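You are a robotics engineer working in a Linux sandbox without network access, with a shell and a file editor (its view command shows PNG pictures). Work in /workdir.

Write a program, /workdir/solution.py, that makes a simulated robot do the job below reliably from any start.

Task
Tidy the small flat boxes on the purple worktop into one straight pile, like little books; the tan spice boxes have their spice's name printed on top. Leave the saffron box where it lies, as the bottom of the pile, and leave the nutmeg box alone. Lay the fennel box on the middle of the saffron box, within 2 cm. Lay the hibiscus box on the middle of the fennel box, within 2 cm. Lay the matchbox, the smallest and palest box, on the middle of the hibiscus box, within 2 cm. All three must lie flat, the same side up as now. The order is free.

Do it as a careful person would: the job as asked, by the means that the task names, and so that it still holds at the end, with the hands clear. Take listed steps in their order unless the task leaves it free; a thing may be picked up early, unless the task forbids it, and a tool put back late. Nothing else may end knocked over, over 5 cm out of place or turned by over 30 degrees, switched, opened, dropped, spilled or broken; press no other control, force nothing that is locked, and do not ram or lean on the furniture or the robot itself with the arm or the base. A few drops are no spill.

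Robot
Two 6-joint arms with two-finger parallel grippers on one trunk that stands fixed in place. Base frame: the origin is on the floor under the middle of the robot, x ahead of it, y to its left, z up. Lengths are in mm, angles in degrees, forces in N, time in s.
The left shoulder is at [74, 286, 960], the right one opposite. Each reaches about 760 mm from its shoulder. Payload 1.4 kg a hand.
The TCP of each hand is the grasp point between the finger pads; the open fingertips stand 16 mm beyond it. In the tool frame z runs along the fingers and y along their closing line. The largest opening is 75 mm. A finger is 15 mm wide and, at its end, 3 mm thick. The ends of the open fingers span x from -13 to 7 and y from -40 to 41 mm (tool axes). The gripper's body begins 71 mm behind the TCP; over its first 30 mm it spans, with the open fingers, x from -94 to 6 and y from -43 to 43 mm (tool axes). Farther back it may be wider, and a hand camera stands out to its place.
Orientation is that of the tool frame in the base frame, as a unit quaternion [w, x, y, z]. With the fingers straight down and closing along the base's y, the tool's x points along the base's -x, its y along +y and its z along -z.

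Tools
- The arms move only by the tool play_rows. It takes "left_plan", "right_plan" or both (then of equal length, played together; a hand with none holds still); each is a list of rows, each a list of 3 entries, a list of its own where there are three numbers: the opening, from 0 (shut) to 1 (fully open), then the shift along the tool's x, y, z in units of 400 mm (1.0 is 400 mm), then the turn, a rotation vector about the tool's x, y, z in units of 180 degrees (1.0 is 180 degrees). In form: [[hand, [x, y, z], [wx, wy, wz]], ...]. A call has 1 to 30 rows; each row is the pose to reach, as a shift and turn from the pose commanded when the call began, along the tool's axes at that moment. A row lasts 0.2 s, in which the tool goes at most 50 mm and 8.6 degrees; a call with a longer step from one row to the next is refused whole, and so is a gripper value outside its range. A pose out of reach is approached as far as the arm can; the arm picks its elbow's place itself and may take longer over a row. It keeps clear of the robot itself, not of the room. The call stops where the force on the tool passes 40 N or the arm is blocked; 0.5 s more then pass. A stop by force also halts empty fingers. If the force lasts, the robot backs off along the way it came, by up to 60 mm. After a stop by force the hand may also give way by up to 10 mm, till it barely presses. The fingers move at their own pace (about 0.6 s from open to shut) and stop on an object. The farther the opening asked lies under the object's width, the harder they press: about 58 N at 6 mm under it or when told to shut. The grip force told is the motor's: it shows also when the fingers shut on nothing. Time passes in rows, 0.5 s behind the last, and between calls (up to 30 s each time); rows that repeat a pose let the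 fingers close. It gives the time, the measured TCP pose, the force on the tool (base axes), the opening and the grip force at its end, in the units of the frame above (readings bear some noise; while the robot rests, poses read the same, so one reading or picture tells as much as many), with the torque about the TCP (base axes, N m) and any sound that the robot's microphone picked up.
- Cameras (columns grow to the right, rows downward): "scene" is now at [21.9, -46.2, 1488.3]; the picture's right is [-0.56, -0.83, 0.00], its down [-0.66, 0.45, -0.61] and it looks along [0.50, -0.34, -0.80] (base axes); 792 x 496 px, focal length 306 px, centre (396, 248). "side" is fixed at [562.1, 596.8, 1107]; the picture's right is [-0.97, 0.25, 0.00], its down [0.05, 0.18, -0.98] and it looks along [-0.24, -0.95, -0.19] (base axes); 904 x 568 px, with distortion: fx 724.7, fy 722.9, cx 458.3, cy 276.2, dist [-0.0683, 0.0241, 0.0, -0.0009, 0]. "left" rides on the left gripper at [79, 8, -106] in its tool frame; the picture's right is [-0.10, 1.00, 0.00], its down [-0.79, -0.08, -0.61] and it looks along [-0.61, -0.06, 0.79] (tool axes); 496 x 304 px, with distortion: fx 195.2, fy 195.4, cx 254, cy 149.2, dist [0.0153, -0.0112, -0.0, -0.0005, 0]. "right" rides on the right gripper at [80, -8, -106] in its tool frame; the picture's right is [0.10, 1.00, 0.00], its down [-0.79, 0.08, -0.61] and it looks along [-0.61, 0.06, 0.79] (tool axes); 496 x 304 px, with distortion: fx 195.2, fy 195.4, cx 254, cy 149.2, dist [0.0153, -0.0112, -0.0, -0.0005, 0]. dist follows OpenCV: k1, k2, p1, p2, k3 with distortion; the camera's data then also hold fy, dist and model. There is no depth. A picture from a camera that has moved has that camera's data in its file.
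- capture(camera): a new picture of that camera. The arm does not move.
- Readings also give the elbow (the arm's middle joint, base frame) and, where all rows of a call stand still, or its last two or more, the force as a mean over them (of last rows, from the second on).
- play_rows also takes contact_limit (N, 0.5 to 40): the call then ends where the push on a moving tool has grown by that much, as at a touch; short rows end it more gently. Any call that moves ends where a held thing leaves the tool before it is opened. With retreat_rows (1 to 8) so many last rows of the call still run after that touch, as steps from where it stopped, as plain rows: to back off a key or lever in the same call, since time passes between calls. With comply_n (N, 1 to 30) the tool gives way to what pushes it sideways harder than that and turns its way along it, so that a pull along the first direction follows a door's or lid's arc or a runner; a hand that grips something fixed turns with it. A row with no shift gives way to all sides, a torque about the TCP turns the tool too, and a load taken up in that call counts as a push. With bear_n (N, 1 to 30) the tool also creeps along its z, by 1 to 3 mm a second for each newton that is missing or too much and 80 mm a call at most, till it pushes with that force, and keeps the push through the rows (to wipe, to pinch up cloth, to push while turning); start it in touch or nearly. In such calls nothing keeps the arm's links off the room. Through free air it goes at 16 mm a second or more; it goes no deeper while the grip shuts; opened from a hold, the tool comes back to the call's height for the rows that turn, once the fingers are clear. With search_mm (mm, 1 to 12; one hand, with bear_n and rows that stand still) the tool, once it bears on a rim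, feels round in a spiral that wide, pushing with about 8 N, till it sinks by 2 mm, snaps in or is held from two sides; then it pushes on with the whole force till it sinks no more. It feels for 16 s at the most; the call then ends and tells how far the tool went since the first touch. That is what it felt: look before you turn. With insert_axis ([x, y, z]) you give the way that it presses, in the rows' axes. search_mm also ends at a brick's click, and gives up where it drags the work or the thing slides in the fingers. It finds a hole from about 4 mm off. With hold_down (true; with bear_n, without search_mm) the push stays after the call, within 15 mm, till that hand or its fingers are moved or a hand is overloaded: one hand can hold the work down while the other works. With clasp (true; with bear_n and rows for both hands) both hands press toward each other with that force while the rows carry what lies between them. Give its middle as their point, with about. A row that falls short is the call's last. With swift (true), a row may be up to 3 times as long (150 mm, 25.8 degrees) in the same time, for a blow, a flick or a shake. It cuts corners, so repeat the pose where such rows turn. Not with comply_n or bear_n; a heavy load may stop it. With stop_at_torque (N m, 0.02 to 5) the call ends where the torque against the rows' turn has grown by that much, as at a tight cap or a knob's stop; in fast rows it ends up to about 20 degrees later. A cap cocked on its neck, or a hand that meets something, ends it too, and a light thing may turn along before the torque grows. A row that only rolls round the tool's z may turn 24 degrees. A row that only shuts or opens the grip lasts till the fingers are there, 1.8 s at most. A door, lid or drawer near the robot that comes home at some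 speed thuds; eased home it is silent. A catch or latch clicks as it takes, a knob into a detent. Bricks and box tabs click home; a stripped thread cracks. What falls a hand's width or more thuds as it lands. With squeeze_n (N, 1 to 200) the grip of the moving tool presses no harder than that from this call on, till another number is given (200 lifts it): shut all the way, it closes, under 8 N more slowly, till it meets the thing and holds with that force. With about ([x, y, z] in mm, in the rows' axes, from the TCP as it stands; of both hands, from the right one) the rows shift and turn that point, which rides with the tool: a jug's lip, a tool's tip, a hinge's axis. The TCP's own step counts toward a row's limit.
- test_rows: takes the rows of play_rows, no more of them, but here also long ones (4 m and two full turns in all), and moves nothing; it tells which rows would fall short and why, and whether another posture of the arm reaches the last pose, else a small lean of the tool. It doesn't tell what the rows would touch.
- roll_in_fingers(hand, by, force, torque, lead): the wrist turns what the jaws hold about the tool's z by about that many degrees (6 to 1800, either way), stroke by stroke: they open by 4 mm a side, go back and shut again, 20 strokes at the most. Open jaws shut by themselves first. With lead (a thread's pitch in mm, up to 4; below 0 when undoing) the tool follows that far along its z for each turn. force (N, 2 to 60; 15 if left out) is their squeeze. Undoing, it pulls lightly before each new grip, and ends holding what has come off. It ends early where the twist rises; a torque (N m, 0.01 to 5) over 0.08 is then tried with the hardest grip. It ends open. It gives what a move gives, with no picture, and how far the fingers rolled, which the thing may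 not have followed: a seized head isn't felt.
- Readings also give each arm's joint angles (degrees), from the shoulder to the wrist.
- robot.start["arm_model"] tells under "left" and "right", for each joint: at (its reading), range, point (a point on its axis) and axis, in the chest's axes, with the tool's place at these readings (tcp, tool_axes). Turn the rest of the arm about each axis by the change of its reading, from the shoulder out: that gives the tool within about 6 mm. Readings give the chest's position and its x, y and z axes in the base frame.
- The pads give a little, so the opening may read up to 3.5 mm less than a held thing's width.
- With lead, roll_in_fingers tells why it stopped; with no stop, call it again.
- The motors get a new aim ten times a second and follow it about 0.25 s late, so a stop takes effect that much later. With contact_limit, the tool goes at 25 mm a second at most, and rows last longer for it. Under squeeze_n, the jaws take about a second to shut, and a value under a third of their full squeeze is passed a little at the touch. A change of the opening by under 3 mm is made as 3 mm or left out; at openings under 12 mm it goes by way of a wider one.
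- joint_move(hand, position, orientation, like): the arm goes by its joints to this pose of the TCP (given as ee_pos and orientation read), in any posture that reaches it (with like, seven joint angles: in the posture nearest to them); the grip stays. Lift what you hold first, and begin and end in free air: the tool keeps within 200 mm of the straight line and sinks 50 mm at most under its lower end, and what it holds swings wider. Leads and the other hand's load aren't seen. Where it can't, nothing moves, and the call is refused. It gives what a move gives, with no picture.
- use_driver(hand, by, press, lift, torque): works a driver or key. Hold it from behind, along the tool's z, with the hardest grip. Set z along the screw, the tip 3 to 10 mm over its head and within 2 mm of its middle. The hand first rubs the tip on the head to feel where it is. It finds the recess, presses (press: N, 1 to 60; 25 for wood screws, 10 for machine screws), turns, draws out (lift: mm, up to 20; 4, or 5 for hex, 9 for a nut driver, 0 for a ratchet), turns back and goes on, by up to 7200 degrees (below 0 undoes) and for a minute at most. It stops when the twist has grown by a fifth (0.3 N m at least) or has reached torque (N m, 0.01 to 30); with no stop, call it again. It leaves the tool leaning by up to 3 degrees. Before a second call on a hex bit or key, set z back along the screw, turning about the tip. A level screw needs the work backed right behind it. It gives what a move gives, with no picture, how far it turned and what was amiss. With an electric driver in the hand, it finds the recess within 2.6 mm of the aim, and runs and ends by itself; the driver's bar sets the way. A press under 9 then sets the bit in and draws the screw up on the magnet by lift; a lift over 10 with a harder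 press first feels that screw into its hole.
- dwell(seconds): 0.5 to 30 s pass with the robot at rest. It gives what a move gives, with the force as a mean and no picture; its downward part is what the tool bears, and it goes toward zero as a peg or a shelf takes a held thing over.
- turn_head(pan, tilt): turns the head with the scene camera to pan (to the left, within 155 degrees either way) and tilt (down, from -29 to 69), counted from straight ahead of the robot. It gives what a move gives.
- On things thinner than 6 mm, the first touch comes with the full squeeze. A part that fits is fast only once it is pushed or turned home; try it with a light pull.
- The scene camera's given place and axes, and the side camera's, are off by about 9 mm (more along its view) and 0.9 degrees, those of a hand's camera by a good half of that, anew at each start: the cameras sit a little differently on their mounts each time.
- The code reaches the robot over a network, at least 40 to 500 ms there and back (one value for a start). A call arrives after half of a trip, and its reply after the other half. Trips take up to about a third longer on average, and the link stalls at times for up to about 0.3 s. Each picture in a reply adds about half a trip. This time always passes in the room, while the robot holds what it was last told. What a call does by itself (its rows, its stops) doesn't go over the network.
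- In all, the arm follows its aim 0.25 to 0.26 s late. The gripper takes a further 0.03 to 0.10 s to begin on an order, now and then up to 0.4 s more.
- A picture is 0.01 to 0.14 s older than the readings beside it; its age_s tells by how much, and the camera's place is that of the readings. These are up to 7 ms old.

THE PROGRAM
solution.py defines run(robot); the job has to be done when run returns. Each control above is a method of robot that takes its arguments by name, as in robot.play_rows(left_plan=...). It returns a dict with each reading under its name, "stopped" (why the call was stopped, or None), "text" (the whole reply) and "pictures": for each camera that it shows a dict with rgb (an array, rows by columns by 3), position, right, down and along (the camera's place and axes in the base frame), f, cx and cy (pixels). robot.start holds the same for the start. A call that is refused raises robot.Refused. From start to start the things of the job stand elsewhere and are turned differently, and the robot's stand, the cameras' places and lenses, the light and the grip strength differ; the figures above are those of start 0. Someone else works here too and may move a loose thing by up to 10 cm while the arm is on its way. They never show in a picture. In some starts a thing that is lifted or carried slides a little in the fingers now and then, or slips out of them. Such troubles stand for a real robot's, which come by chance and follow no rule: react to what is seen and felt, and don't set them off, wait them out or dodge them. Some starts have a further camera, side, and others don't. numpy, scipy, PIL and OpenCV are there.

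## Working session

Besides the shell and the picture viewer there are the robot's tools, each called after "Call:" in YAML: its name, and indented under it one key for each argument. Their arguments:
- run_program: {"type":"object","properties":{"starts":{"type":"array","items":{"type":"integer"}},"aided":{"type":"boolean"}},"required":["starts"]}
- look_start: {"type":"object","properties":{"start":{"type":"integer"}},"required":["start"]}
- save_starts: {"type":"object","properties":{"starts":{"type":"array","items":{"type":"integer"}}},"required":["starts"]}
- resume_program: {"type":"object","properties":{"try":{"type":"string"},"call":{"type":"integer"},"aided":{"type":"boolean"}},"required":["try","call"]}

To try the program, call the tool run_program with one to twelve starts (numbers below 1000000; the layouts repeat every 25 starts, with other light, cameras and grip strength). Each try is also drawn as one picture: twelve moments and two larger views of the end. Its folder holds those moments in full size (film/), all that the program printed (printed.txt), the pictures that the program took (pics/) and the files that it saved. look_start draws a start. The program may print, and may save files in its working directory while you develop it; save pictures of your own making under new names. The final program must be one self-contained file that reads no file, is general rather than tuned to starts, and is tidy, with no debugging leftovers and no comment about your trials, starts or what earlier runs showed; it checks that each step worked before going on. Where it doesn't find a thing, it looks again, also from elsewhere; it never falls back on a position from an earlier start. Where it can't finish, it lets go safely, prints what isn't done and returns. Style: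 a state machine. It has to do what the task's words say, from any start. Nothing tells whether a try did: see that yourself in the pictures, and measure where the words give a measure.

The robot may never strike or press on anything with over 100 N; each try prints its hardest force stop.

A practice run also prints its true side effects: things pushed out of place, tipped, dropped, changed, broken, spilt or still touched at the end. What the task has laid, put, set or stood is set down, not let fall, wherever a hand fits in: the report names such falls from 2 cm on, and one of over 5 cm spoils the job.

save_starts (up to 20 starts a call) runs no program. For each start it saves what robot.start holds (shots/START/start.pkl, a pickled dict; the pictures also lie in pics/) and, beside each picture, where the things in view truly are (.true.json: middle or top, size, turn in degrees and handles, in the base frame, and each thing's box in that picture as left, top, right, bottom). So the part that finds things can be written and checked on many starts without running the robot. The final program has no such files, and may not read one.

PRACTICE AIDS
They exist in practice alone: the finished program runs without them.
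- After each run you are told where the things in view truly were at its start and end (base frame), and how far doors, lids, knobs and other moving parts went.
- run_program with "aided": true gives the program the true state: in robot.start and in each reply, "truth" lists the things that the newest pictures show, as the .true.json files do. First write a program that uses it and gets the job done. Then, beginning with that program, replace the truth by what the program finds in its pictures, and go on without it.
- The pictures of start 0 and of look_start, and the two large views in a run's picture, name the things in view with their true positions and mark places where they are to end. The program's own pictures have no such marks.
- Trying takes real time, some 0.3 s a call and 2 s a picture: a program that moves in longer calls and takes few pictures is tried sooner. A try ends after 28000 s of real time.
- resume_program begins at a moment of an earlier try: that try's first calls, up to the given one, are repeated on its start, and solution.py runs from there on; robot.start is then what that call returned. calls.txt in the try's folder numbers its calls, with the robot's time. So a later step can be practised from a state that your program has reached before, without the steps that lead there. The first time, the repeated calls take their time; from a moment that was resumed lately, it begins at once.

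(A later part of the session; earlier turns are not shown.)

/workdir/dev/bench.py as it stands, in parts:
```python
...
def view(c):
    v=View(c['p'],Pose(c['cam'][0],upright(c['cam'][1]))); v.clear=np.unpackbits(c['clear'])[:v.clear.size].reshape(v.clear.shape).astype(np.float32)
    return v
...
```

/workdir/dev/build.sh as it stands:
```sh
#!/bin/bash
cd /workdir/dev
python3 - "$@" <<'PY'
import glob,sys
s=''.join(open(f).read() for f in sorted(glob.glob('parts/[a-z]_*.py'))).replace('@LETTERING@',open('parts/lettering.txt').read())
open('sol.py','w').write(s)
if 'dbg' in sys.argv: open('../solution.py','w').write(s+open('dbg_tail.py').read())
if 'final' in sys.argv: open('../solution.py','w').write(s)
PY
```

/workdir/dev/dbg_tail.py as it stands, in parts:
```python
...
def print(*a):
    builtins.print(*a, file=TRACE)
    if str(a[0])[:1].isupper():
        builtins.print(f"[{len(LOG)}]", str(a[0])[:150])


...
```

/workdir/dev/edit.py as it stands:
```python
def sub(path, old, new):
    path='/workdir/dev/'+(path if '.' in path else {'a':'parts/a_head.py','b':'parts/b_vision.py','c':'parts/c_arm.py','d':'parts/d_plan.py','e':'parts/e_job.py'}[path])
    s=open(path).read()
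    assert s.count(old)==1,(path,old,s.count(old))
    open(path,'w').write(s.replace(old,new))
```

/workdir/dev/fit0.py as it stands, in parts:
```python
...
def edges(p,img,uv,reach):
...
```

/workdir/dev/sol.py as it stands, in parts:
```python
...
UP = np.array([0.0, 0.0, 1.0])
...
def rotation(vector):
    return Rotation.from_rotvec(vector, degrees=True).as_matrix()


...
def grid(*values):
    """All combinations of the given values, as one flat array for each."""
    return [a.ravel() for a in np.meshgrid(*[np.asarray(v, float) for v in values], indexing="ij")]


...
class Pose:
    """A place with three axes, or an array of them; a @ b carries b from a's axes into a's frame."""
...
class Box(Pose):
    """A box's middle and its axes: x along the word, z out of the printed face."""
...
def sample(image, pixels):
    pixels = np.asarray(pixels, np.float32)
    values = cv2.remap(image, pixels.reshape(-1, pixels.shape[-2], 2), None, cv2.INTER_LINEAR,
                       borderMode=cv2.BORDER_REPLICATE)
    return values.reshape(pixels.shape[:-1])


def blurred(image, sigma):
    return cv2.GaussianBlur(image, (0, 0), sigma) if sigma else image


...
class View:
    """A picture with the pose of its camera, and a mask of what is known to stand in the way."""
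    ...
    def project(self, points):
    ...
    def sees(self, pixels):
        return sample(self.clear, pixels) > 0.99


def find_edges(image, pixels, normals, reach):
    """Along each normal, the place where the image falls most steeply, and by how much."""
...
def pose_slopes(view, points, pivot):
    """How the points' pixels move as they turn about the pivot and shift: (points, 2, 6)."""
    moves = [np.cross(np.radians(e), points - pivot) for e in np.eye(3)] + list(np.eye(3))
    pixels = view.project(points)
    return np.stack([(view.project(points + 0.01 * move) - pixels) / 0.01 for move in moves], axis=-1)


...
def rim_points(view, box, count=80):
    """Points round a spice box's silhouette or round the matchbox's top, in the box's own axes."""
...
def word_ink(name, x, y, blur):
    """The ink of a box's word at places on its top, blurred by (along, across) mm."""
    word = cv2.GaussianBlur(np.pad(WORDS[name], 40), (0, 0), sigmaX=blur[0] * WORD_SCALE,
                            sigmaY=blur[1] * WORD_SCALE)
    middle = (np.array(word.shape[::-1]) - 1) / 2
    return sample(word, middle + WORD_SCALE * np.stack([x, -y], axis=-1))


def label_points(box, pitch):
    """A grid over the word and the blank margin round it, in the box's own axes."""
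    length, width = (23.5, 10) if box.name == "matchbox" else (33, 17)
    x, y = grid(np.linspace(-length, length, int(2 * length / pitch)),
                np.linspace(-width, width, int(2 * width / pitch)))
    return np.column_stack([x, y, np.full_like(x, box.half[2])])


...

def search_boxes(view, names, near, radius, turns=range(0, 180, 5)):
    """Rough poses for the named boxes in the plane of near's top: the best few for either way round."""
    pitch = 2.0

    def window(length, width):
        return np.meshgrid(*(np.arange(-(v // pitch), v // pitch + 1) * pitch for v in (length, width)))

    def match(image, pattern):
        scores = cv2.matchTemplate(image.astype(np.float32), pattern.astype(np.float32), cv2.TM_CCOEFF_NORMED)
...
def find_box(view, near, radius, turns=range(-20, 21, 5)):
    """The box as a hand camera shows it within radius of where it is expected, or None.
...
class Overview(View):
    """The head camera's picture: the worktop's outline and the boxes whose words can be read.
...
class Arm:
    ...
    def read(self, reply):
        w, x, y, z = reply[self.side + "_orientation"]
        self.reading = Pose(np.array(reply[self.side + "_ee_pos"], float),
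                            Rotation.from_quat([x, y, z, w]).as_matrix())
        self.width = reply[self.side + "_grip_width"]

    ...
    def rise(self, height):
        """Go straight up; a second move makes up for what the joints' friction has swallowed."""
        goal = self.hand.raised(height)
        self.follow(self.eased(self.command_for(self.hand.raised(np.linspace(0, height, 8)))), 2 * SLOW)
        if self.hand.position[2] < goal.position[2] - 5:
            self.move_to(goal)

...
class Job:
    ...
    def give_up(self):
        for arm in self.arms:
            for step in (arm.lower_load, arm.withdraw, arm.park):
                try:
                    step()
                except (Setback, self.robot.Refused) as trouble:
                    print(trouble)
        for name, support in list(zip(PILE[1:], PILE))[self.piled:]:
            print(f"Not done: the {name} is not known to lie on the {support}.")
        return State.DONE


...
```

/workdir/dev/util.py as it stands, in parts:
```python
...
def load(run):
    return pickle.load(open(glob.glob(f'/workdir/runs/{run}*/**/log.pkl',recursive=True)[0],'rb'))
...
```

```bash
cd /workdir/dev; rm -rf parts_v2; cp -r parts parts_v2; cp sol.py sol_v2.py; python3 - <<'E'
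s=open('parts/b_vision.py').read()
a=s.index('def label_points(box, pitch):'); b=s.index('def search_boxes(')
new='''class WordFit:
    """Compares a box's word, and the blank margin round it, with the picture, however unevenly it is lit."""

    def __init__(self, view, box, blur):
        ends = view.project(box.points(np.eye(3) * [1, 1, 0] + UP * box.half[2]))
        scale = np.linalg.norm(ends[:2] - ends[2], axis=1) + 1e-3          # px per mm, along and across
        pitch = np.clip(0.8 / scale.max(), 1.0, 2.0)
        x, y = grid(*(np.linspace(-half, half, int(2 * half / pitch))
                      for half in ((23.5, 10) if box.name == "matchbox" else (33, 17))))
        ink, u, v = word_ink(box.name, x, y, np.clip(np.hypot(0.7, blur) / scale, 0.2, 8)), x / 30, y / 30
        self.view, self.image = view, blurred(view.green, blur)
        self.gradients = [cv2.Sobel(self.image, -1, *order, ksize=3) / 8 for order in ((1, 0), (0, 1))]
        self.label = np.column_stack([x, y, np.full_like(x, box.half[2])])
        self.shading = np.column_stack([ink, ink * u, ink * v, u ** 0, u, v, u * u, u * v, u ** 3])
        self.weight, self.trust = 3000 * min(scale.prod(), 1.0) / len(x), np.ones(len(x))
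        self.seen = self.light = None

    def compare(self, box):
        """The misses, their slopes against the box's pose, and their weights."""
        points = box.points(self.label)
        pixels = self.view.project(points)
        self.seen, self.light = self.view.sees(pixels), sample(self.image, pixels)
        weighted = self.shading.T * self.trust * self.seen
        solver = np.linalg.pinv(weighted @ self.shading) @ weighted
        levels = solver @ self.light
        contrast = max(-levels[0], 30.0)
        misses = (self.light - self.shading @ levels) / contrast
        slopes = np.einsum("kn,nkj->nj", [sample(gradient, pixels) for gradient in self.gradients],
                           pose_slopes(self.view, points, box.position)) / contrast
        self.trust = 1 / (1 + (misses / 0.25) ** 2)
        return misses, slopes - self.shading @ (solver @ slopes), self.weight * self.trust * self.seen

    def score(self):
        """The correlation of ink and darkness."""
        plain = self.shading[self.seen, 3:]
        light, ink = (values - plain @ np.linalg.lstsq(plain, values, rcond=None)[0]
                      for values in (self.light[self.seen], self.shading[self.seen, 0]))
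        return -light @ ink / (np.linalg.norm(light) * np.linalg.norm(ink) + 1e-9)


class RimFit:
    """Compares a box's rim with the nearest edges in the picture."""

    def __init__(self, view, box, blur, weight):
        self.view, self.blur, self.weight, self.rim = view, blur, weight, rim_points(view, box)
        pixels = view.project(box.points(self.rim))
        normals = (np.roll(pixels, -1, axis=0) - np.roll(pixels, 1, axis=0))[:, ::-1] * [1, -1]
        normals /= np.linalg.norm(normals, axis=1)[:, None] + 1e-9
        self.normals = normals * np.sign(np.sum(normals * (pixels - pixels.mean(axis=0))))
        face = view.pale if box.name == "matchbox" else view.tan + 0.15 * view.green
        self.edges, strength = find_edges(face, pixels, self.normals, 1.5 + 1.5 * blur)
        self.seen = view.sees(self.edges) & view.sees(self.edges + 2 * self.normals)
        self.found, self.misses = self.seen & (strength > 12), None

    def compare(self, box):
        """The misses, their slopes against the box's pose, and their weights."""
        points = box.points(self.rim)
        self.misses = np.sum((self.view.project(points) - self.edges) * self.normals, axis=1)
        slopes = np.einsum("nk,nkj->nj", self.normals, pose_slopes(self.view, points, box.position))
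        return self.misses, slopes, self.weight * self.found / (1 + (self.misses / (0.4 + 0.5 * self.blur)) ** 2)

    def score(self):
        """The share of the rim that lies on edges."""
        return np.sum(self.found & (np.abs(self.misses) < 1)) / max(self.seen.sum(), len(self.rim) / 2)


def fit_box(view, box, tilt_doubt, height_doubt, blurs=(2.0, 1.2, 0.6, 0.0), rim_weight=1.0):
    """Refine a box's pose on its word and its rim; the doubts say how far it may tip and rise."""
    normal, anchor = box.axes[:, 2], box.position
    prior = np.zeros((6, 6))
    prior[:3, :3] = (np.eye(3) - np.outer(normal, normal)) / tilt_doubt ** 2
    prior[3:, 3:] = np.outer(normal, normal) / height_doubt ** 2
    for blur in blurs:
        word, rim = WordFit(view, box, blur), RimFit(view, box, blur, rim_weight)
        for _ in range(3):
            misses, slopes, weights = map(np.concatenate, zip(word.compare(box), rim.compare(box)))
            if word.seen.mean() < 0.3:
                return replace(box, score=0.0, rim=0.0)
            strayed = np.append(np.degrees(np.cross(normal, box.axes[:, 2])), box.position - anchor)
            step = -np.linalg.solve(slopes.T * weights @ slopes + prior + 0.01 * np.eye(6),
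                                    slopes.T @ (weights * misses) + prior @ strayed)
            step /= max(1.0, np.abs(step).max() / 5)
            box = replace(box, position=box.position + step[3:], axes=rotation(step[:3]) @ box.axes)
    return replace(box, score=word.score(), rim=rim.score())


'''
open('parts/b_vision.py','w').write(s[:a]+new+s[b:])
from edit import sub
sub('e','''                except (Setback, self.robot.Refused) as trouble:
                    print(trouble)
''','''                except Exception as trouble:         # the other steps are still worth trying
                    print(f"GIVE_UP: {trouble}")
''')
E
./build.sh dbg; python3 lint.py | grep -v once; cat util.py | head -30
cat > cmp_fit.py <<'E'
import sys,glob,time,warnings
warnings.simplefilter('error')
from util import *
import sol,sol_v2
worst=0;n=0;T=[0,0]
for r in sys.argv[1:]:
    st,L,F=load(r)
    for pic,state,name,near,rad,res,cam,clear in F:
        p=list(L[pic][2]['pictures'].values())[0]; out=[]
        for i,m in enumerate((sol,sol_v2)):
            v=m.View(p,m.Pose(*cam)); v.clear=np.unpackbits(clear).reshape(v.clear.shape).astype(np.float32)
            t=time.process_time(); out.append(m.find_box(v,m.Box(near[0],near[1],name),rad)); T[i]+=time.process_time()-t
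        a,b=out; n+=1
        if (a is None)!=(b is None): print('DIFF',r,pic)
        elif a: worst=max(worst,np.abs(a.position-b.position).max(),abs(a.score-b.score),abs(a.rim-b.rim))
    for l in L:
        if l[0]=='capture' and l[1]=='survey':
            A,B=(m.Overview(l[2]['pictures']['scene'],True).boxes for m in (sol,sol_v2))
            assert set(A)==set(B)
            worst=max([worst]+[np.abs(A[k].position-B[k].position).max() for k in A])
print(n,worst,T)
E
python3 cmp_fit.py 029_start203 029_start204 026_start160 028_start80 024_start162
```

```text
attrs never read set()
import numpy as np, cv2, pickle, glob
from PIL import Image
def montage(ims,cols,path):
    h=max(i.shape[0] for i in ims); w=max(i.shape[1] for i in ims)
    W=np.zeros((h*((len(ims)+cols-1)//cols),w*cols,3),np.uint8)
    for k,i in enumerate(ims):
        if i.ndim==2: i=np.dstack([i]*3)
        W[(k//cols)*h:(k//cols)*h+i.shape[0],(k%cols)*w:(k%cols)*w+i.shape[1]]=i
    Image.fromarray(W).save(path)
def load(run):
    return pickle.load(open(glob.glob(f'/workdir/runs/{run}*/**/log.pkl',recursive=True)[0],'rb'))
def proj(p,X):
    X=np.asarray(X,float)-p['position']; c=np.stack([X@p['right'],X@p['down'],X@p['along']],-1)
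    x,y=c[...,0]/c[...,2],c[...,1]/c[...,2]
    if 'dist' in p:
        k1,k2,p1,p2,k3=p['dist']; r2=x*x+y*y; g=1+r2*(k1+r2*(k2+r2*k3))
        x,y=x*g+2*p1*x*y+p2*(r2+2*x*x),y*g+p1*(r2+2*y*y)+2*p2*x*y
    return np.stack([p['f']*x+p['cx'],p.get('fy',p['f'])*y+p['cy']],-1)
def corners(t,z):
    a=np.radians(t['yaw']); u=np.array([np.cos(a),np.sin(a),0]); v=np.array([-np.sin(a),np.cos(a),0])
    c=np.array([*t['centre'][:2],z])
    return np.array([c+u*i*t['size'][0]/2+v*j*t['size'][1]/2 for i,j in((1,1),(1,-1),(-1,-1),(-1,1))])
183 9.700329428596888e-11 [119.04051714399996, 115.83534578600003]Exception ignored in: <_io.FileIO name='/workdir/runs/029_start203/log.pkl' mode='rb' closefd=True>
Traceback (most recent call last):
  File "/workdir/dev/util.py", line 11, in load
    return pickle.load(open(glob.glob(f'/workdir/runs/{run}*/**/log.pkl',recursive=True)[0],'rb'))
ResourceWarning: unclosed file <_io.BufferedReader name='/workdir/runs/029_start203/log.pkl'>
Exception ignored in: <_io.FileIO name='/workdir/runs/029_start204/log.pkl' mode='rb' closefd=True>
Traceback (most recent call last):
  File "/workdir/dev/util.py", line 11, in load
    return pickle.load(open(glob.glob(f'/workdir/runs/{run}*/**/log.pkl',recursive=True)[0],'rb'))
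ResourceWarning: unclosed file <_io.BufferedReader name='/workdir/runs/029_start204/log.pkl'>
Exception ignored in: <_io.FileIO name='/workdir/runs/026_start160/log.pkl' mode='rb' closefd=True>
Traceback (most recent call last):
  File "/workdir/dev/util.py", line 11, in load
    return pickle.load(open(glob.glob(f'/workdir/runs/{run}*/**/log.pkl',recursive=True)[0],'rb'))
ResourceWarning: unclosed file <_io.BufferedReader name='/workdir/runs/026_start160/log.pkl'>
Exception ignored in: <_io.FileIO name='/workdir/runs/028_start80/log.pkl' mode='rb' closefd=True>
Traceback (most recent call last):
  File "/workdir/dev/util.py", line 11, in load
    return pickle.load(open(glob.glob(f'/workdir/runs/{run}*/**/log.pkl',recursive=True)[0],'rb'))
ResourceWarning: unclosed file <_io.BufferedReader name='/workdir/runs/028_start80/log.pkl'>
Exception ignored in: <_io.FileIO name='/workdir/runs/024_start162/log.pkl' mode='rb' closefd=True>
Traceback (most recent call last):
  File "/workdir/dev/util.py", line 11, in load
    return pickle.load(open(glob.glob(f'/workdir/runs/{run}*/**/log.pkl',recursive=True)[0],'rb'))
ResourceWarning: unclosed file <_io.BufferedReader name='/workdir/runs/024_start162/log.pkl'>
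```

Call:
run_program:
  starts: [250,256,258,260,262,264,233,235,237,239,227,229]
  aided: true

```text
start 250: the program ran to its end; ended at 159 s after 105 calls; force stops 0; side effects: none; picture: runs/030_start250/film.png
truly, at the start (base frame, mm): fennel box middle [606.0, -332.0, 833.0], turned -90.0 degrees; saffron box middle [576.0, -67.0, 833.0], turned -2.0 degrees; hibiscus box middle [463.0, -3.0, 833.0], turned -90.0 degrees; matchbox middle [448.0, -164.0, 832.0], turned -15.0 degrees; nutmeg box middle [690.0, -92.0, 833.0], turned -90.0 degrees
truly, at the end (base frame, mm): fennel box middle [580.0, -66.0, 849.0], turned -3.0 degrees; saffron box middle [578.0, -67.0, 833.0], turned -2.0 degrees; hibiscus box middle [582.0, -70.0, 865.0], turned 177.0 degrees; matchbox middle [583.0, -74.0, 880.0], turned -3.0 degrees; oven knob middle [372.0, 718.0, 734.0], turned to 0.0 degrees (shut 0.0, open 210.0)
truly, parts that move: oven knob turns from 0 (shut) to 210 (open) degrees: 0 at the start, 0 to 0 on the way, 0 at the end; middle corner cupboard door turns from 0 (shut) to 100 (open) degrees: 0 at the start, 0 to 0 on the way, 0 at the end
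[44] The fennel box lies 0 mm from the middle of the saffron box.
[74] The hibiscus box lies 5 mm from the middle of the fennel box.
[105] The matchbox lies 3 mm from the middle of the hibiscus box.
[105] The pile is done.
calls 105 clock 158.3 setbacks 0 detours 0

start 256: the program ran to its end; ended at 162 s after 102 calls; force stops 0; side effects: none; picture: runs/030_start256/film.png
truly, at the start (base frame, mm): fennel box middle [600.0, -101.0, 833.0], turned -90.0 degrees; saffron box middle [569.0, 24.0, 833.0], turned 9.0 degrees; hibiscus box middle [522.0, 181.0, 833.0], turned -90.0 degrees; matchbox middle [432.0, 82.0, 832.0], turned 99.0 degrees; nutmeg box middle [679.0, 30.0, 833.0], turned -90.0 degrees
truly, at the end (base frame, mm): fennel box middle [573.0, 21.0, 849.0], turned -172.0 degrees; saffron box middle [570.0, 24.0, 833.0], turned 9.0 degrees; hibiscus box middle [573.0, 25.0, 865.0], turned 6.0 degrees; matchbox middle [573.0, 24.0, 880.0], turned -173.0 degrees; oven knob middle [322.0, 718.0, 734.0], turned to 0.0 degrees (shut 0.0, open 210.0)
truly, parts that move: oven knob turns from 0 (shut) to 210 (open) degrees: 0 at the start, 0 to 0 on the way, 0 at the end; cooker gas valve turns from 0 (shut) to 90 (open) degrees: 0 at the start, 0 to 0 on the way, 0 at the end
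[39] The fennel box lies 0 mm from the middle of the saffron box.
[72] The hibiscus box lies 4 mm from the middle of the fennel box.
[102] The matchbox lies 3 mm from the middle of the hibiscus box.
[102] The pile is done.
calls 102 clock 162.0 setbacks 0 detours 0

start 258: the program ran to its end; ended at 208 s after 134 calls; force stops 0; side effects: none; picture: runs/030_start258/film.png
truly, at the start (base frame, mm): fennel box middle [589.0, -155.0, 833.0], turned -90.0 degrees; saffron box middle [560.0, 97.0, 833.0], turned 2.0 degrees; hibiscus box middle [446.0, 156.0, 833.0], turned -90.0 degrees; matchbox middle [401.0, 52.0, 832.0], turned -27.0 degrees
truly, at the end (base frame, mm): fennel box middle [560.0, 98.0, 849.0], turned -177.0 degrees; saffron box middle [561.0, 97.0, 833.0], turned 2.0 degrees; hibiscus box middle [557.0, 102.0, 865.0], turned 4.0 degrees; matchbox middle [555.0, 104.0, 880.0], turned 6.0 degrees; oven knob middle [321.0, 718.0, 734.0], turned to 0.0 degrees (shut 0.0, open 210.0)
truly, parts that move: oven knob turns from 0 (shut) to 210 (open) degrees: 0 at the start, 0 to 0 on the way, 0 at the end; middle corner cupboard door turns from 0 (shut) to 100 (open) degrees: 0 at the start, 0 to 0 on the way, 0 at the end; cooker gas valve turns from 0 (shut) to 90 (open) degrees: 0 at the start, 0 to 0 on the way, 0 at the end
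[74] The fennel box lies 3 mm from the middle of the saffron box.
[103] The hibiscus box lies 5 mm from the middle of the fennel box.
[134] The matchbox lies 3 mm from the middle of the hibiscus box.
[134] The pile is done.
calls 134 clock 207.9 setbacks 0 detours 1

start 260: the program ran to its end; ended at 179 s after 124 calls; force stops 0; side effects: none; picture: runs/030_start260/film.png
truly, at the start (base frame, mm): fennel box middle [550.0, -272.0, 833.0], turned -90.0 degrees; saffron box middle [587.0, -111.0, 833.0], turned 92.0 degrees; hibiscus box middle [463.0, -17.0, 833.0], turned -90.0 degrees; matchbox middle [428.0, -292.0, 832.0], turned 162.0 degrees
truly, at the end (base frame, mm): fennel box middle [587.0, -109.0, 849.0], turned -90.0 degrees; saffron box middle [588.0, -110.0, 833.0], turned 92.0 degrees; hibiscus box middle [588.0, -108.0, 865.0], turned -92.0 degrees; matchbox middle [586.0, -111.0, 880.0], turned -93.0 degrees; oven knob middle [372.0, 668.0, 734.0], turned to 0.0 degrees (shut 0.0, open 210.0); front right burner knob middle [372.0, 755.0, 734.0], turned to 0.0 degrees (shut 0.0, open 160.0)
truly, parts that move: front right burner knob turns from 0 (shut) to 160 (open) degrees: 0 at the start, 0 to 0 on the way, 0 at the end; oven knob turns from 0 (shut) to 210 (open) degrees: 0 at the start, 0 to 0 on the way, 0 at the end; cooker gas valve turns from 0 (shut) to 90 (open) degrees: 0 at the start, 0 to 0 on the way, 0 at the end; middle corner cupboard door turns from 0 (shut) to 100 (open) degrees: 0 at the start, 0 to 0 on the way, 0 at the end
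[43] The fennel box lies 4 mm from the middle of the saffron box.
[74] The hibiscus box lies 0 mm from the middle of the fennel box.
[80] GRIP: the matchbox is no longer where it was
[124] The matchbox lies 2 mm from the middle of the hibiscus box.
[124] The pile is done.
calls 124 clock 178.6 setbacks 1 detours 0

start 262: the program ran to its end; ended at 155 s after 116 calls; force stops 0; side effects: none; picture: runs/030_start262/film.png
truly, at the start (base frame, mm): fennel box middle [461.0, -193.0, 833.0], turned -90.0 degrees; saffron box middle [610.0, -289.0, 833.0], turned -117.0 degrees; hibiscus box middle [516.0, 27.0, 833.0], turned -90.0 degrees; matchbox middle [404.0, -90.0, 832.0], turned 66.0 degrees; nutmeg box middle [640.0, -183.0, 833.0], turned -90.0 degrees
truly, at the end (base frame, mm): fennel box middle [615.0, -287.0, 849.0], turned -115.0 degrees; saffron box middle [611.0, -288.0, 833.0], turned -117.0 degrees; hibiscus box middle [617.0, -285.0, 865.0], turned -116.0 degrees; matchbox middle [615.0, -286.0, 880.0], turned 63.0 degrees; oven knob middle [322.0, 668.0, 734.0], turned to 0.0 degrees (shut 0.0, open 210.0); front right burner knob middle [322.0, 755.0, 734.0], turned to 0.0 degrees (shut 0.0, open 160.0)
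truly, parts that move: oven knob turns from 0 (shut) to 210 (open) degrees: 0 at the start, 0 to 0 on the way, 0 at the end; front right burner knob turns from 0 (shut) to 160 (open) degrees: 0 at the start, 0 to 0 on the way, 0 at the end; middle corner cupboard door turns from 0 (shut) to 100 (open) degrees: 0 at the start, 0 to 0 on the way, 0 at the end; cooker gas valve turns from 0 (shut) to 90 (open) degrees: 0 at the start, 0 to 0 on the way, 0 at the end
[44] The fennel box lies 0 mm from the middle of the saffron box.
[81] The hibiscus box lies 3 mm from the middle of the fennel box.
[116] The matchbox lies 0 mm from the middle of the hibiscus box.
[116] The pile is done.
calls 116 clock 154.6 setbacks 0 detours 0

start 264: the program ran to its end; ended at 237 s after 167 calls; force stops 0; side effects: none; picture: runs/030_start264/film.png
truly, at the start (base frame, mm): fennel box middle [430.0, -310.0, 833.0], turned -90.0 degrees; saffron box middle [516.0, 69.0, 833.0], turned -10.0 degrees; hibiscus box middle [508.0, 164.0, 833.0], turned -90.0 degrees; matchbox middle [512.0, -100.0, 832.0], turned -152.0 degrees; nutmeg box middle [640.0, -43.0, 833.0], turned -90.0 degrees
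truly, at the end (base frame, mm): fennel box middle [519.0, 67.0, 849.0], turned -10.0 degrees; saffron box middle [517.0, 69.0, 833.0], turned -11.0 degrees; hibiscus box middle [517.0, 63.0, 865.0], turned -10.0 degrees; matchbox middle [519.0, 61.0, 880.0], turned 171.0 degrees; oven knob middle [322.0, 718.0, 734.0], turned to 0.0 degrees (shut 0.0, open 210.0)
truly, parts that move: oven knob turns from 0 (shut) to 210 (open) degrees: 0 at the start, 0 to 0 on the way, 0 at the end; middle corner cupboard door turns from 0 (shut) to 100 (open) degrees: 0 at the start, 0 to 0 on the way, 0 at the end; cooker gas valve turns from 0 (shut) to 90 (open) degrees: 0 at the start, 0 to 0 on the way, 0 at the end
[65] The fennel box lies 3 mm from the middle of the saffron box.
[97] The hibiscus box lies 5 mm from the middle of the fennel box.
[167] The matchbox lies 2 mm from the middle of the hibiscus box.
[167] The pile is done.
calls 167 clock 237.1 setbacks 0 detours 2

start 233: the program ran to its end; ended at 212 s after 132 calls; force stops 0; side effects: none; picture: runs/030_start233/film.png
truly, at the start (base frame, mm): fennel box middle [589.0, -155.0, 833.0], turned -90.0 degrees; saffron box middle [560.0, 97.0, 833.0], turned 2.0 degrees; hibiscus box middle [446.0, 156.0, 833.0], turned -90.0 degrees; matchbox middle [401.0, 52.0, 832.0], turned -27.0 degrees
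truly, at the end (base frame, mm): fennel box middle [561.0, 98.0, 849.0], turned -178.0 degrees; saffron box middle [561.0, 97.0, 833.0], turned 2.0 degrees; hibiscus box middle [560.0, 100.0, 865.0], turned 4.0 degrees; matchbox middle [560.0, 102.0, 880.0], turned 5.0 degrees; oven knob middle [322.0, 718.0, 734.0], turned to 0.0 degrees (shut 0.0, open 210.0); front right burner knob middle [322.0, 805.0, 734.0], turned to 0.0 degrees (shut 0.0, open 160.0)
truly, parts that move: oven knob turns from 0 (shut) to 210 (open) degrees: 0 at the start, 0 to 0 on the way, 0 at the end; middle corner cupboard door turns from 0 (shut) to 100 (open) degrees: 0 at the start, 0 to 0 on the way, 0 at the end; cooker gas valve turns from 0 (shut) to 90 (open) degrees: 0 at the start, 0 to 0 on the way, 0 at the end; front right burner knob turns from 0 (shut) to 160 (open) degrees: 0 at the start, 0 to 0 on the way, 0 at the end
[72] The fennel box lies 4 mm from the middle of the saffron box.
[102] The hibiscus box lies 4 mm from the middle of the fennel box.
[132] The matchbox lies 4 mm from the middle of the hibiscus box.
[132] The pile is done.
calls 132 clock 211.5 setbacks 0 detours 1

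start 235: the program ran to its end; ended at 149 s after 106 calls; force stops 0; side effects: none; picture: runs/030_start235/film.png
truly, at the start (base frame, mm): fennel box middle [550.0, -272.0, 833.0], turned -90.0 degrees; saffron box middle [587.0, -111.0, 833.0], turned 92.0 degrees; hibiscus box middle [463.0, -17.0, 833.0], turned -90.0 degrees; matchbox middle [428.0, -292.0, 832.0], turned 162.0 degrees
truly, at the end (base frame, mm): fennel box middle [586.0, -108.0, 849.0], turned -89.0 degrees; saffron box middle [588.0, -110.0, 833.0], turned 91.0 degrees; hibiscus box middle [584.0, -110.0, 865.0], turned -90.0 degrees; matchbox middle [584.0, -112.0, 880.0], turned 89.0 degrees; oven knob middle [372.0, 668.0, 734.0], turned to 0.0 degrees (shut 0.0, open 210.0); front right burner knob middle [372.0, 755.0, 734.0], turned to 0.0 degrees (shut 0.0, open 160.0)
truly, parts that move: oven knob turns from 0 (shut) to 210 (open) degrees: 0 at the start, 0 to 0 on the way, 0 at the end; front right burner knob turns from 0 (shut) to 160 (open) degrees: 0 at the start, 0 to 0 on the way, 0 at the end; cooker gas valve turns from 0 (shut) to 90 (open) degrees: 0 at the start, 0 to 0 on the way, 0 at the end; middle corner cupboard door turns from 0 (shut) to 100 (open) degrees: 0 at the start, 0 to 0 on the way, 0 at the end
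[41] The fennel box lies 4 mm from the middle of the saffron box.
[72] The hibiscus box lies 4 mm from the middle of the fennel box.
[106] The matchbox lies 2 mm from the middle of the hibiscus box.
[106] The pile is done.
calls 106 clock 148.8 setbacks 0 detours 0

start 237: the program ran to its end; ended at 148 s after 99 calls; force stops 0; side effects: none; picture: runs/030_start237/film.png
truly, at the start (base frame, mm): fennel box middle [461.0, -193.0, 833.0], turned -90.0 degrees; saffron box middle [610.0, -289.0, 833.0], turned -117.0 degrees; hibiscus box middle [516.0, 27.0, 833.0], turned -90.0 degrees; matchbox middle [404.0, -90.0, 832.0], turned 66.0 degrees; nutmeg box middle [640.0, -183.0, 833.0], turned -90.0 degrees
truly, at the end (base frame, mm): fennel box middle [611.0, -289.0, 849.0], turned -115.0 degrees; saffron box middle [611.0, -289.0, 833.0], turned -117.0 degrees; hibiscus box middle [612.0, -288.0, 865.0], turned -116.0 degrees; matchbox middle [611.0, -291.0, 880.0], turned 63.0 degrees; oven knob middle [322.0, 668.0, 734.0], turned to 0.0 degrees (shut 0.0, open 210.0); front right burner knob middle [322.0, 755.0, 734.0], turned to 0.0 degrees (shut 0.0, open 160.0)
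truly, parts that move: oven knob turns from 0 (shut) to 210 (open) degrees: 0 at the start, 0 to 0 on the way, 0 at the end; front right burner knob turns from 0 (shut) to 160 (open) degrees: 0 at the start, 0 to 0 on the way, 0 at the end; middle corner cupboard door turns from 0 (shut) to 100 (open) degrees: 0 at the start, 0 to 0 on the way, 0 at the end; cooker gas valve turns from 0 (shut) to 90 (open) degrees: 0 at the start, 0 to 0 on the way, 0 at the end
[36] The fennel box lies 3 mm from the middle of the saffron box.
[68] The hibiscus box lies 0 mm from the middle of the fennel box.
[99] The matchbox lies 2 mm from the middle of the hibiscus box.
[99] The pile is done.
calls 99 clock 148.1 setbacks 0 detours 0

start 239: the program ran to its end; ended at 283 s after 167 calls; force stops 0; side effects: none; picture: runs/030_start239/film.png
truly, at the start (base frame, mm): fennel box middle [430.0, -310.0, 833.0], turned -90.0 degrees; saffron box middle [516.0, 69.0, 833.0], turned -10.0 degrees; hibiscus box middle [508.0, 164.0, 833.0], turned -90.0 degrees; matchbox middle [512.0, -100.0, 832.0], turned -152.0 degrees; nutmeg box middle [640.0, -43.0, 833.0], turned -90.0 degrees
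truly, at the end (base frame, mm): fennel box middle [519.0, 69.0, 849.0], turned -10.0 degrees; saffron box middle [517.0, 68.0, 833.0], turned -10.0 degrees; hibiscus box middle [516.0, 71.0, 865.0], turned -11.0 degrees; matchbox middle [515.0, 69.0, 880.0], turned 170.0 degrees; oven knob middle [322.0, 718.0, 734.0], turned to 0.0 degrees (shut 0.0, open 210.0)
truly, parts that move: oven knob turns from 0 (shut) to 210 (open) degrees: 0 at the start, 0 to 0 on the way, 0 at the end; middle corner cupboard door turns from 0 (shut) to 100 (open) degrees: 0 at the start, 0 to 0 on the way, 0 at the end; cooker gas valve turns from 0 (shut) to 90 (open) degrees: 0 at the start, 0 to 0 on the way, 0 at the end
[71] The fennel box lies 0 mm from the middle of the saffron box.
[101] The hibiscus box lies 5 mm from the middle of the fennel box.
[167] The matchbox lies 0 mm from the middle of the hibiscus box.
[167] The pile is done.
calls 167 clock 282.9 setbacks 0 detours 2

start 227: the program ran to its end; ended at 172 s after 105 calls; force stops 0; side effects: none; picture: runs/030_start227/film.png
truly, at the start (base frame, mm): fennel box middle [359.0, 89.0, 833.0], turned -90.0 degrees; saffron box middle [537.0, 122.0, 833.0], turned -36.0 degrees; hibiscus box middle [424.0, 402.0, 833.0], turned -90.0 degrees; matchbox middle [439.0, 260.0, 832.0], turned 158.0 degrees; nutmeg box middle [590.0, 222.0, 833.0], turned -90.0 degrees
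truly, at the end (base frame, mm): fennel box middle [535.0, 120.0, 849.0], turned -35.0 degrees; saffron box middle [539.0, 122.0, 833.0], turned -36.0 degrees; hibiscus box middle [530.0, 114.0, 865.0], turned 145.0 degrees; matchbox middle [525.0, 111.0, 880.0], turned 145.0 degrees; nutmeg box middle [590.0, 222.0, 833.0], turned -90.0 degrees
truly, parts that move: oven knob turns from 0 (shut) to 210 (open) degrees: 0 at the start, 0 to 0 on the way, 0 at the end; middle corner cupboard door turns from 0 (shut) to 100 (open) degrees: 0 at the start, 0 to 0 on the way, 0 at the end; cooker gas valve turns from 0 (shut) to 90 (open) degrees: 0 at the start, 0 to 0 on the way, 0 at the end; left corner cupboard door turns from 0 (shut) to 100 (open) degrees: 0 at the start, 0 to 0 on the way, 0 at the end
[40] The fennel box lies 7 mm from the middle of the saffron box.
[75] The hibiscus box lies 10 mm from the middle of the fennel box.
[105] The matchbox lies 7 mm from the middle of the hibiscus box.
[105] The pile is done.
calls 105 clock 172.0 setbacks 0 detours 0

start 229: the program ran to its end; ended at 182 s after 118 calls; force stops 0; side effects: none; picture: runs/030_start229/film.png
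truly, at the start (base frame, mm): fennel box middle [439.0, -231.0, 833.0], turned -90.0 degrees; saffron box middle [480.0, -94.0, 833.0], turned -69.0 degrees; hibiscus box middle [489.0, 11.0, 833.0], turned -90.0 degrees; matchbox middle [406.0, 6.0, 832.0], turned 0.0 degrees
truly, at the end (base frame, mm): fennel box middle [482.0, -93.0, 849.0], turned -69.0 degrees; saffron box middle [480.0, -94.0, 833.0], turned -69.0 degrees; hibiscus box middle [484.0, -96.0, 865.0], turned -70.0 degrees; matchbox middle [487.0, -100.0, 880.0], turned 110.0 degrees; oven knob middle [322.0, 718.0, 734.0], turned to 0.0 degrees (shut 0.0, open 210.0)
truly, parts that move: oven knob turns from 0 (shut) to 210 (open) degrees: 0 at the start, 0 to 0 on the way, 0 at the end; middle corner cupboard door turns from 0 (shut) to 100 (open) degrees: 0 at the start, 0 to 0 on the way, 0 at the end
[39] The fennel box lies 2 mm from the middle of the saffron box.
[83] The hibiscus box lies 3 mm from the middle of the fennel box.
[118] The matchbox lies 5 mm from the middle of the hibiscus box.
[118] The pile is done.
calls 118 clock 181.8 setbacks 0 detours 0
```

```bash
cd /workdir/dev; ./build.sh final; cd ..; md5sum solution.py dev/sol.py; grep -n -i "truth\|open(\|pickle\|debug\|TODO\|start [0-9]" solution.py; tail -22 solution.py
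```

```text
e26da455c9e6ebc2e040a569a4ea57b1  solution.py
e26da455c9e6ebc2e040a569a4ea57b1  dev/sol.py
        self.plan = replace(self.plan, goal=self.plan.box, support=None)
        arm.rise(20)
        arm.correction = self.correction_at_grip
        arm.travel(pick.raised(40), self.other_boxes(), spare=20.0)
        arm.move_to(pick.raised(14))
        arm.touch(pick)
        return State.RELEASE

    def give_up(self):
        for arm in self.arms:
            for step in (arm.lower_load, arm.withdraw, arm.park):
                try:
                    step()
                except Exception as trouble:         # the other steps are still worth trying
                    print(f"GIVE_UP: {trouble}")
        for name, support in list(zip(PILE[1:], PILE))[self.piled:]:
            print(f"Not done: the {name} is not known to lie on the {support}.")
        return State.DONE


def run(robot):
    Job(robot).run()
```

Call:
run_program:
  starts: [15,16,17,18,19,20,21,22,23,24]

```text
start 15: the program ran to its end; ended at 148 s after 95 calls; force stops 0; side effects: none; picture: runs/031_start15/film.png
truly, at the start (base frame, mm): fennel box middle [530.0, -114.0, 833.0], turned -90.0 degrees; saffron box middle [539.0, -2.0, 833.0], turned 95.0 degrees; hibiscus box middle [461.0, 256.0, 833.0], turned -90.0 degrees; matchbox middle [442.0, 13.0, 832.0], turned -114.0 degrees; nutmeg box middle [640.0, 145.0, 833.0], turned -90.0 degrees
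truly, at the end (base frame, mm): fennel box middle [540.0, -1.0, 849.0], turned -85.0 degrees; saffron box middle [540.0, -1.0, 833.0], turned 94.0 degrees; hibiscus box middle [536.0, -2.0, 865.0], turned -85.0 degrees; matchbox middle [536.0, 2.0, 880.0], turned -85.0 degrees
truly, parts that move: cooker gas valve turns from 0 (shut) to 90 (open) degrees: 0 at the start, 0 to 0 on the way, 0 at the end; left corner cupboard door turns from 0 (shut) to 100 (open) degrees: 0 at the start, 0 to 0 on the way, 0 at the end; middle corner cupboard door turns from 0 (shut) to 100 (open) degrees: 0 at the start, 0 to 0 on the way, 0 at the end
The fennel box lies 3 mm from the middle of the saffron box.
The hibiscus box lies 2 mm from the middle of the fennel box.
The matchbox lies 4 mm from the middle of the hibiscus box.
The pile is done.

start 16: the program ran to its end; ended at 217 s after 119 calls; force stops 0; side effects: none; picture: runs/031_start16/film.png
truly, at the start (base frame, mm): fennel box middle [517.0, -299.0, 833.0], turned -90.0 degrees; saffron box middle [456.0, -174.0, 833.0], turned -2.0 degrees; hibiscus box middle [517.0, 37.0, 833.0], turned -90.0 degrees; matchbox middle [418.0, -83.0, 832.0], turned -126.0 degrees
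truly, at the end (base frame, mm): fennel box middle [458.0, -173.0, 849.0], turned -1.0 degrees; saffron box middle [457.0, -174.0, 833.0], turned -2.0 degrees; hibiscus box middle [459.0, -176.0, 865.0], turned 178.0 degrees; matchbox middle [459.0, -176.0, 880.0], turned 178.0 degrees; oven knob middle [372.0, 718.0, 734.0], turned to 0.0 degrees (shut 0.0, open 210.0)
truly, parts that move: oven knob turns from 0 (shut) to 210 (open) degrees: 0 at the start, 0 to 0 on the way, 0 at the end; middle corner cupboard door turns from 0 (shut) to 100 (open) degrees: 0 at the start, 0 to 0 on the way, 0 at the end
The fennel box lies 2 mm from the middle of the saffron box.
The hibiscus box lies 2 mm from the middle of the fennel box.
GRIP: the matchbox is no longer where it was
The matchbox lies 2 mm from the middle of the hibiscus box.
The pile is done.

start 17: the program ran to its end; ended at 149 s after 107 calls; force stops 0; side effects: none; picture: runs/031_start17/film.png
truly, at the start (base frame, mm): fennel box middle [496.0, -58.0, 833.0], turned -90.0 degrees; saffron box middle [597.0, 150.0, 833.0], turned 121.0 degrees; hibiscus box middle [541.0, 372.0, 833.0], turned -90.0 degrees; matchbox middle [475.0, 127.0, 832.0], turned 4.0 degrees; nutmeg box middle [690.0, 170.0, 833.0], turned -90.0 degrees
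truly, at the end (base frame, mm): fennel box middle [597.0, 148.0, 849.0], turned -59.0 degrees; saffron box middle [598.0, 150.0, 833.0], turned 121.0 degrees; hibiscus box middle [594.0, 144.0, 865.0], turned 120.0 degrees; matchbox middle [593.0, 143.0, 880.0], turned -60.0 degrees; oven knob middle [372.0, 668.0, 734.0], turned to 0.0 degrees (shut 0.0, open 210.0)
truly, parts that move: oven knob turns from 0 (shut) to 210 (open) degrees: 0 at the start, 0 to 0 on the way, 0 at the end; front right burner knob turns from 0 (shut) to 160 (open) degrees: 0 at the start, 0 to 0 on the way, 0 at the end; middle corner cupboard door turns from 0 (shut) to 100 (open) degrees: 0 at the start, 0 to 0 on the way, 0 at the end; cooker gas valve turns from 0 (shut) to 90 (open) degrees: 0 at the start, 0 to 0 on the way, 0 at the end
The fennel box lies 5 mm from the middle of the saffron box.
The hibiscus box lies 5 mm from the middle of the fennel box.
The matchbox lies 3 mm from the middle of the hibiscus box.
The pile is done.

start 18: the program ran to its end; ended at 174 s after 112 calls; force stops 0; side effects: none; picture: runs/031_start18/film.png
truly, at the start (base frame, mm): fennel box middle [469.0, 14.0, 833.0], turned -90.0 degrees; saffron box middle [534.0, 175.0, 833.0], turned 106.0 degrees; hibiscus box middle [533.0, 316.0, 833.0], turned -90.0 degrees; matchbox middle [458.0, 302.0, 832.0], turned 38.0 degrees; nutmeg box middle [640.0, 182.0, 833.0], turned -90.0 degrees
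truly, at the end (base frame, mm): fennel box middle [529.0, 174.0, 849.0], turned -73.0 degrees; saffron box middle [528.0, 172.0, 833.0], turned 107.0 degrees; hibiscus box middle [528.0, 175.0, 865.0], turned -73.0 degrees; matchbox middle [527.0, 175.0, 880.0], turned 107.0 degrees; oven knob middle [322.0, 718.0, 734.0], turned to 0.0 degrees (shut 0.0, open 210.0)
truly, parts that move: oven knob turns from 0 (shut) to 210 (open) degrees: 0 at the start, 0 to 0 on the way, 0 at the end; middle corner cupboard door turns from 0 (shut) to 100 (open) degrees: 0 at the start, 0 to 0 on the way, 0 at the end; cooker gas valve turns from 0 (shut) to 90 (open) degrees: 0 at the start, 0 to 0 on the way, 0 at the end; front right burner knob turns from 0 (shut) to 160 (open) degrees: 0 at the start, 0 to 0 on the way, 0 at the end; left corner cupboard door turns from 0 (shut) to 100 (open) degrees: 0 at the start, 0 to 0 on the way, 0 at the end
The fennel box lies 3 mm from the middle of the saffron box.
The hibiscus box lies 0 mm from the middle of the fennel box.
GRIP: the matchbox is no longer where it was
The matchbox lies 0 mm from the middle of the hibiscus box.
The pile is done.

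start 19: the program ran to its end; ended at 193 s after 116 calls; force stops 0; side effects: none; picture: runs/031_start19/film.png
truly, at the start (base frame, mm): fennel box middle [422.0, -359.0, 833.0], turned -90.0 degrees; saffron box middle [561.0, -108.0, 833.0], turned 100.0 degrees; hibiscus box middle [500.0, 38.0, 833.0], turned -90.0 degrees; matchbox middle [400.0, -3.0, 832.0], turned 125.0 degrees; nutmeg box middle [640.0, -102.0, 833.0], turned -90.0 degrees
truly, at the end (base frame, mm): fennel box middle [561.0, -108.0, 849.0], turned -81.0 degrees; saffron box middle [562.0, -107.0, 833.0], turned 100.0 degrees; hibiscus box middle [565.0, -113.0, 865.0], turned -83.0 degrees; matchbox middle [565.0, -115.0, 880.0], turned 96.0 degrees; oven knob middle [322.0, 718.0, 734.0], turned to 0.0 degrees (shut 0.0, open 210.0)
truly, parts that move: oven knob turns from 0 (shut) to 210 (open) degrees: 0 at the start, 0 to 0 on the way, 0 at the end; right corner cupboard door turns from 0 (shut) to 100 (open) degrees: 0 at the start, 0 to 0 on the way, 0 at the end; cooker gas valve turns from 0 (shut) to 90 (open) degrees: 0 at the start, 0 to 0 on the way, 0 at the end; middle corner cupboard door turns from 0 (shut) to 100 (open) degrees: 0 at the start, 0 to 0 on the way, 0 at the end
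The fennel box lies 4 mm from the middle of the saffron box.
GRIP: the fingers do not get round the hibiscus box
The hibiscus box lies 6 mm from the middle of the fennel box.
The matchbox lies 2 mm from the middle of the hibiscus box.
The pile is done.

start 20: the program ran to its end; ended at 149 s after 98 calls; force stops 0; side effects: none; picture: runs/031_start20/film.png
truly, at the start (base frame, mm): fennel box middle [474.0, -379.0, 833.0], turned -90.0 degrees; saffron box middle [437.0, -60.0, 833.0], turned 154.0 degrees; hibiscus box middle [470.0, 62.0, 833.0], turned -90.0 degrees; matchbox middle [461.0, -230.0, 832.0], turned -98.0 degrees; nutmeg box middle [640.0, -130.0, 833.0], turned -90.0 degrees
truly, at the end (base frame, mm): fennel box middle [435.0, -58.0, 849.0], turned -26.0 degrees; saffron box middle [437.0, -60.0, 833.0], turned 154.0 degrees; hibiscus box middle [434.0, -59.0, 865.0], turned -25.0 degrees; matchbox middle [432.0, -58.0, 880.0], turned -25.0 degrees; oven knob middle [322.0, 668.0, 734.0], turned to 0.0 degrees (shut 0.0, open 210.0); front right burner knob middle [322.0, 755.0, 734.0], turned to 0.0 degrees (shut 0.0, open 160.0)
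truly, parts that move: oven knob turns from 0 (shut) to 210 (open) degrees: 0 at the start, 0 to 0 on the way, 0 at the end; front right burner knob turns from 0 (shut) to 160 (open) degrees: 0 at the start, 0 to 0 on the way, 0 at the end; cooker gas valve turns from 0 (shut) to 90 (open) degrees: 0 at the start, 0 to 0 on the way, 0 at the end; middle corner cupboard door turns from 0 (shut) to 100 (open) degrees: 0 at the start, 0 to 0 on the way, 0 at the end
The fennel box lies 6 mm from the middle of the saffron box.
The hibiscus box lies 0 mm from the middle of the fennel box.
The matchbox lies 0 mm from the middle of the hibiscus box.
The pile is done.

start 21: the program ran to its end; ended at 253 s after 164 calls; force stops 0; side effects: none; picture: runs/031_start21/film.png
truly, at the start (base frame, mm): fennel box middle [618.0, -253.0, 833.0], turned -90.0 degrees; saffron box middle [609.0, -15.0, 833.0], turned -37.0 degrees; hibiscus box middle [599.0, 105.0, 833.0], turned -90.0 degrees; matchbox middle [478.0, 28.0, 832.0], turned -90.0 degrees
truly, at the end (base frame, mm): fennel box middle [611.0, -19.0, 849.0], turned 143.0 degrees; saffron box middle [610.0, -16.0, 833.0], turned -37.0 degrees; hibiscus box middle [610.0, -16.0, 865.0], turned -37.0 degrees; matchbox middle [608.0, -20.0, 880.0], turned -39.0 degrees; oven knob middle [372.0, 668.0, 734.0], turned to 0.0 degrees (shut 0.0, open 210.0)
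truly, parts that move: oven knob turns from 0 (shut) to 210 (open) degrees: 0 at the start, 0 to 0 on the way, 0 at the end; front right burner knob turns from 0 (shut) to 160 (open) degrees: 0 at the start, 0 to 0 on the way, 0 at the end; middle corner cupboard door turns from 0 (shut) to 100 (open) degrees: 0 at the start, 0 to 0 on the way, 0 at the end; cooker gas valve turns from 0 (shut) to 90 (open) degrees: 0 at the start, 0 to 0 on the way, 0 at the end
The fennel box lies 2 mm from the middle of the saffron box.
The hibiscus box lies 4 mm from the middle of the fennel box.
GRIP: the matchbox is no longer where it was
The matchbox lies 5 mm from the middle of the hibiscus box.
The pile is done.

start 22: the program ran to its end; ended at 144 s after 101 calls; force stops 0; side effects: none; picture: runs/031_start22/film.png
truly, at the start (base frame, mm): fennel box middle [480.0, -398.0, 833.0], turned -90.0 degrees; saffron box middle [489.0, -242.0, 833.0], turned -48.0 degrees; hibiscus box middle [462.0, -105.0, 833.0], turned -90.0 degrees; matchbox middle [370.0, -96.0, 832.0], turned 13.0 degrees
truly, at the end (base frame, mm): fennel box middle [490.0, -241.0, 849.0], turned -48.0 degrees; saffron box middle [489.0, -242.0, 833.0], turned -48.0 degrees; hibiscus box middle [488.0, -240.0, 865.0], turned 132.0 degrees; matchbox middle [487.0, -239.0, 880.0], turned -48.0 degrees; oven knob middle [321.0, 668.0, 734.0], turned to 0.0 degrees (shut 0.0, open 210.0); front right burner knob middle [321.0, 755.0, 734.0], turned to 0.0 degrees (shut 0.0, open 160.0)
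truly, parts that move: oven knob turns from 0 (shut) to 210 (open) degrees: 0 at the start, 0 to 0 on the way, 0 at the end; front right burner knob turns from 0 (shut) to 160 (open) degrees: 0 at the start, 0 to 0 on the way, 0 at the end; middle corner cupboard door turns from 0 (shut) to 100 (open) degrees: 0 at the start, 0 to 0 on the way, 0 at the end
The fennel box lies 2 mm from the middle of the saffron box.
The hibiscus box lies 3 mm from the middle of the fennel box.
The matchbox lies 0 mm from the middle of the hibiscus box.
The pile is done.

start 23: the program ran to its end; ended at 156 s after 98 calls; force stops 0; side effects: none; picture: runs/031_start23/film.png
truly, at the start (base frame, mm): fennel box middle [504.0, -266.0, 833.0], turned -90.0 degrees; saffron box middle [488.0, -1.0, 833.0], turned -83.0 degrees; hibiscus box middle [505.0, 176.0, 833.0], turned -90.0 degrees; matchbox middle [351.0, 73.0, 832.0], turned -63.0 degrees; nutmeg box middle [590.0, -32.0, 833.0], turned -90.0 degrees
truly, at the end (base frame, mm): fennel box middle [489.0, -1.0, 849.0], turned -83.0 degrees; saffron box middle [488.0, -1.0, 833.0], turned -83.0 degrees; hibiscus box middle [489.0, 0.0, 865.0], turned -84.0 degrees; matchbox middle [488.0, 2.0, 880.0], turned -85.0 degrees; oven knob middle [272.0, 718.0, 734.0], turned to 0.0 degrees (shut 0.0, open 210.0)
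truly, parts that move: oven knob turns from 0 (shut) to 210 (open) degrees: 0 at the start, 0 to 0 on the way, 0 at the end; cooker gas valve turns from 0 (shut) to 90 (open) degrees: 0 at the start, 0 to 0 on the way, 0 at the end
The fennel box lies 3 mm from the middle of the saffron box.
The hibiscus box lies 0 mm from the middle of the fennel box.
The matchbox lies 3 mm from the middle of the hibiscus box.
The pile is done.

start 24: the program ran to its end; ended at 216 s after 138 calls; force stops 0; side effects: none; picture: runs/031_start24/film.png
truly, at the start (base frame, mm): fennel box middle [420.0, -181.0, 833.0], turned -90.0 degrees; saffron box middle [500.0, 3.0, 833.0], turned -59.0 degrees; hibiscus box middle [407.0, 216.0, 833.0], turned -90.0 degrees; matchbox middle [399.0, 119.0, 832.0], turned -87.0 degrees; nutmeg box middle [640.0, 28.0, 833.0], turned -90.0 degrees
truly, at the end (base frame, mm): fennel box middle [503.0, 4.0, 849.0], turned -59.0 degrees; saffron box middle [501.0, 3.0, 833.0], turned -59.0 degrees; hibiscus box middle [501.0, 6.0, 865.0], turned -59.0 degrees; matchbox middle [503.0, -2.0, 880.0], turned -59.0 degrees; oven knob middle [322.0, 668.0, 734.0], turned to 0.0 degrees (shut 0.0, open 210.0); front right burner knob middle [322.0, 755.0, 734.0], turned to 0.0 degrees (shut 0.0, open 160.0)
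truly, parts that move: oven knob turns from 0 (shut) to 210 (open) degrees: 0 at the start, 0 to 0 on the way, 0 at the end; front right burner knob turns from 0 (shut) to 160 (open) degrees: 0 at the start, 0 to 0 on the way, 0 at the end; middle corner cupboard door turns from 0 (shut) to 100 (open) degrees: 0 at the start, 0 to 0 on the way, 0 at the end; cooker gas valve turns from 0 (shut) to 90 (open) degrees: 0 at the start, 0 to 0 on the way, 0 at the end; left corner cupboard door turns from 0 (shut) to 100 (open) degrees: 0 at the start, 0 to 0 on the way, 0 at the end
The fennel box lies 4 mm from the middle of the saffron box.
The hibiscus box lies 0 mm from the middle of the fennel box.
GRIP: the matchbox is no longer where it was
The matchbox lies 8 mm from the middle of the hibiscus box.
The pile is done.
```

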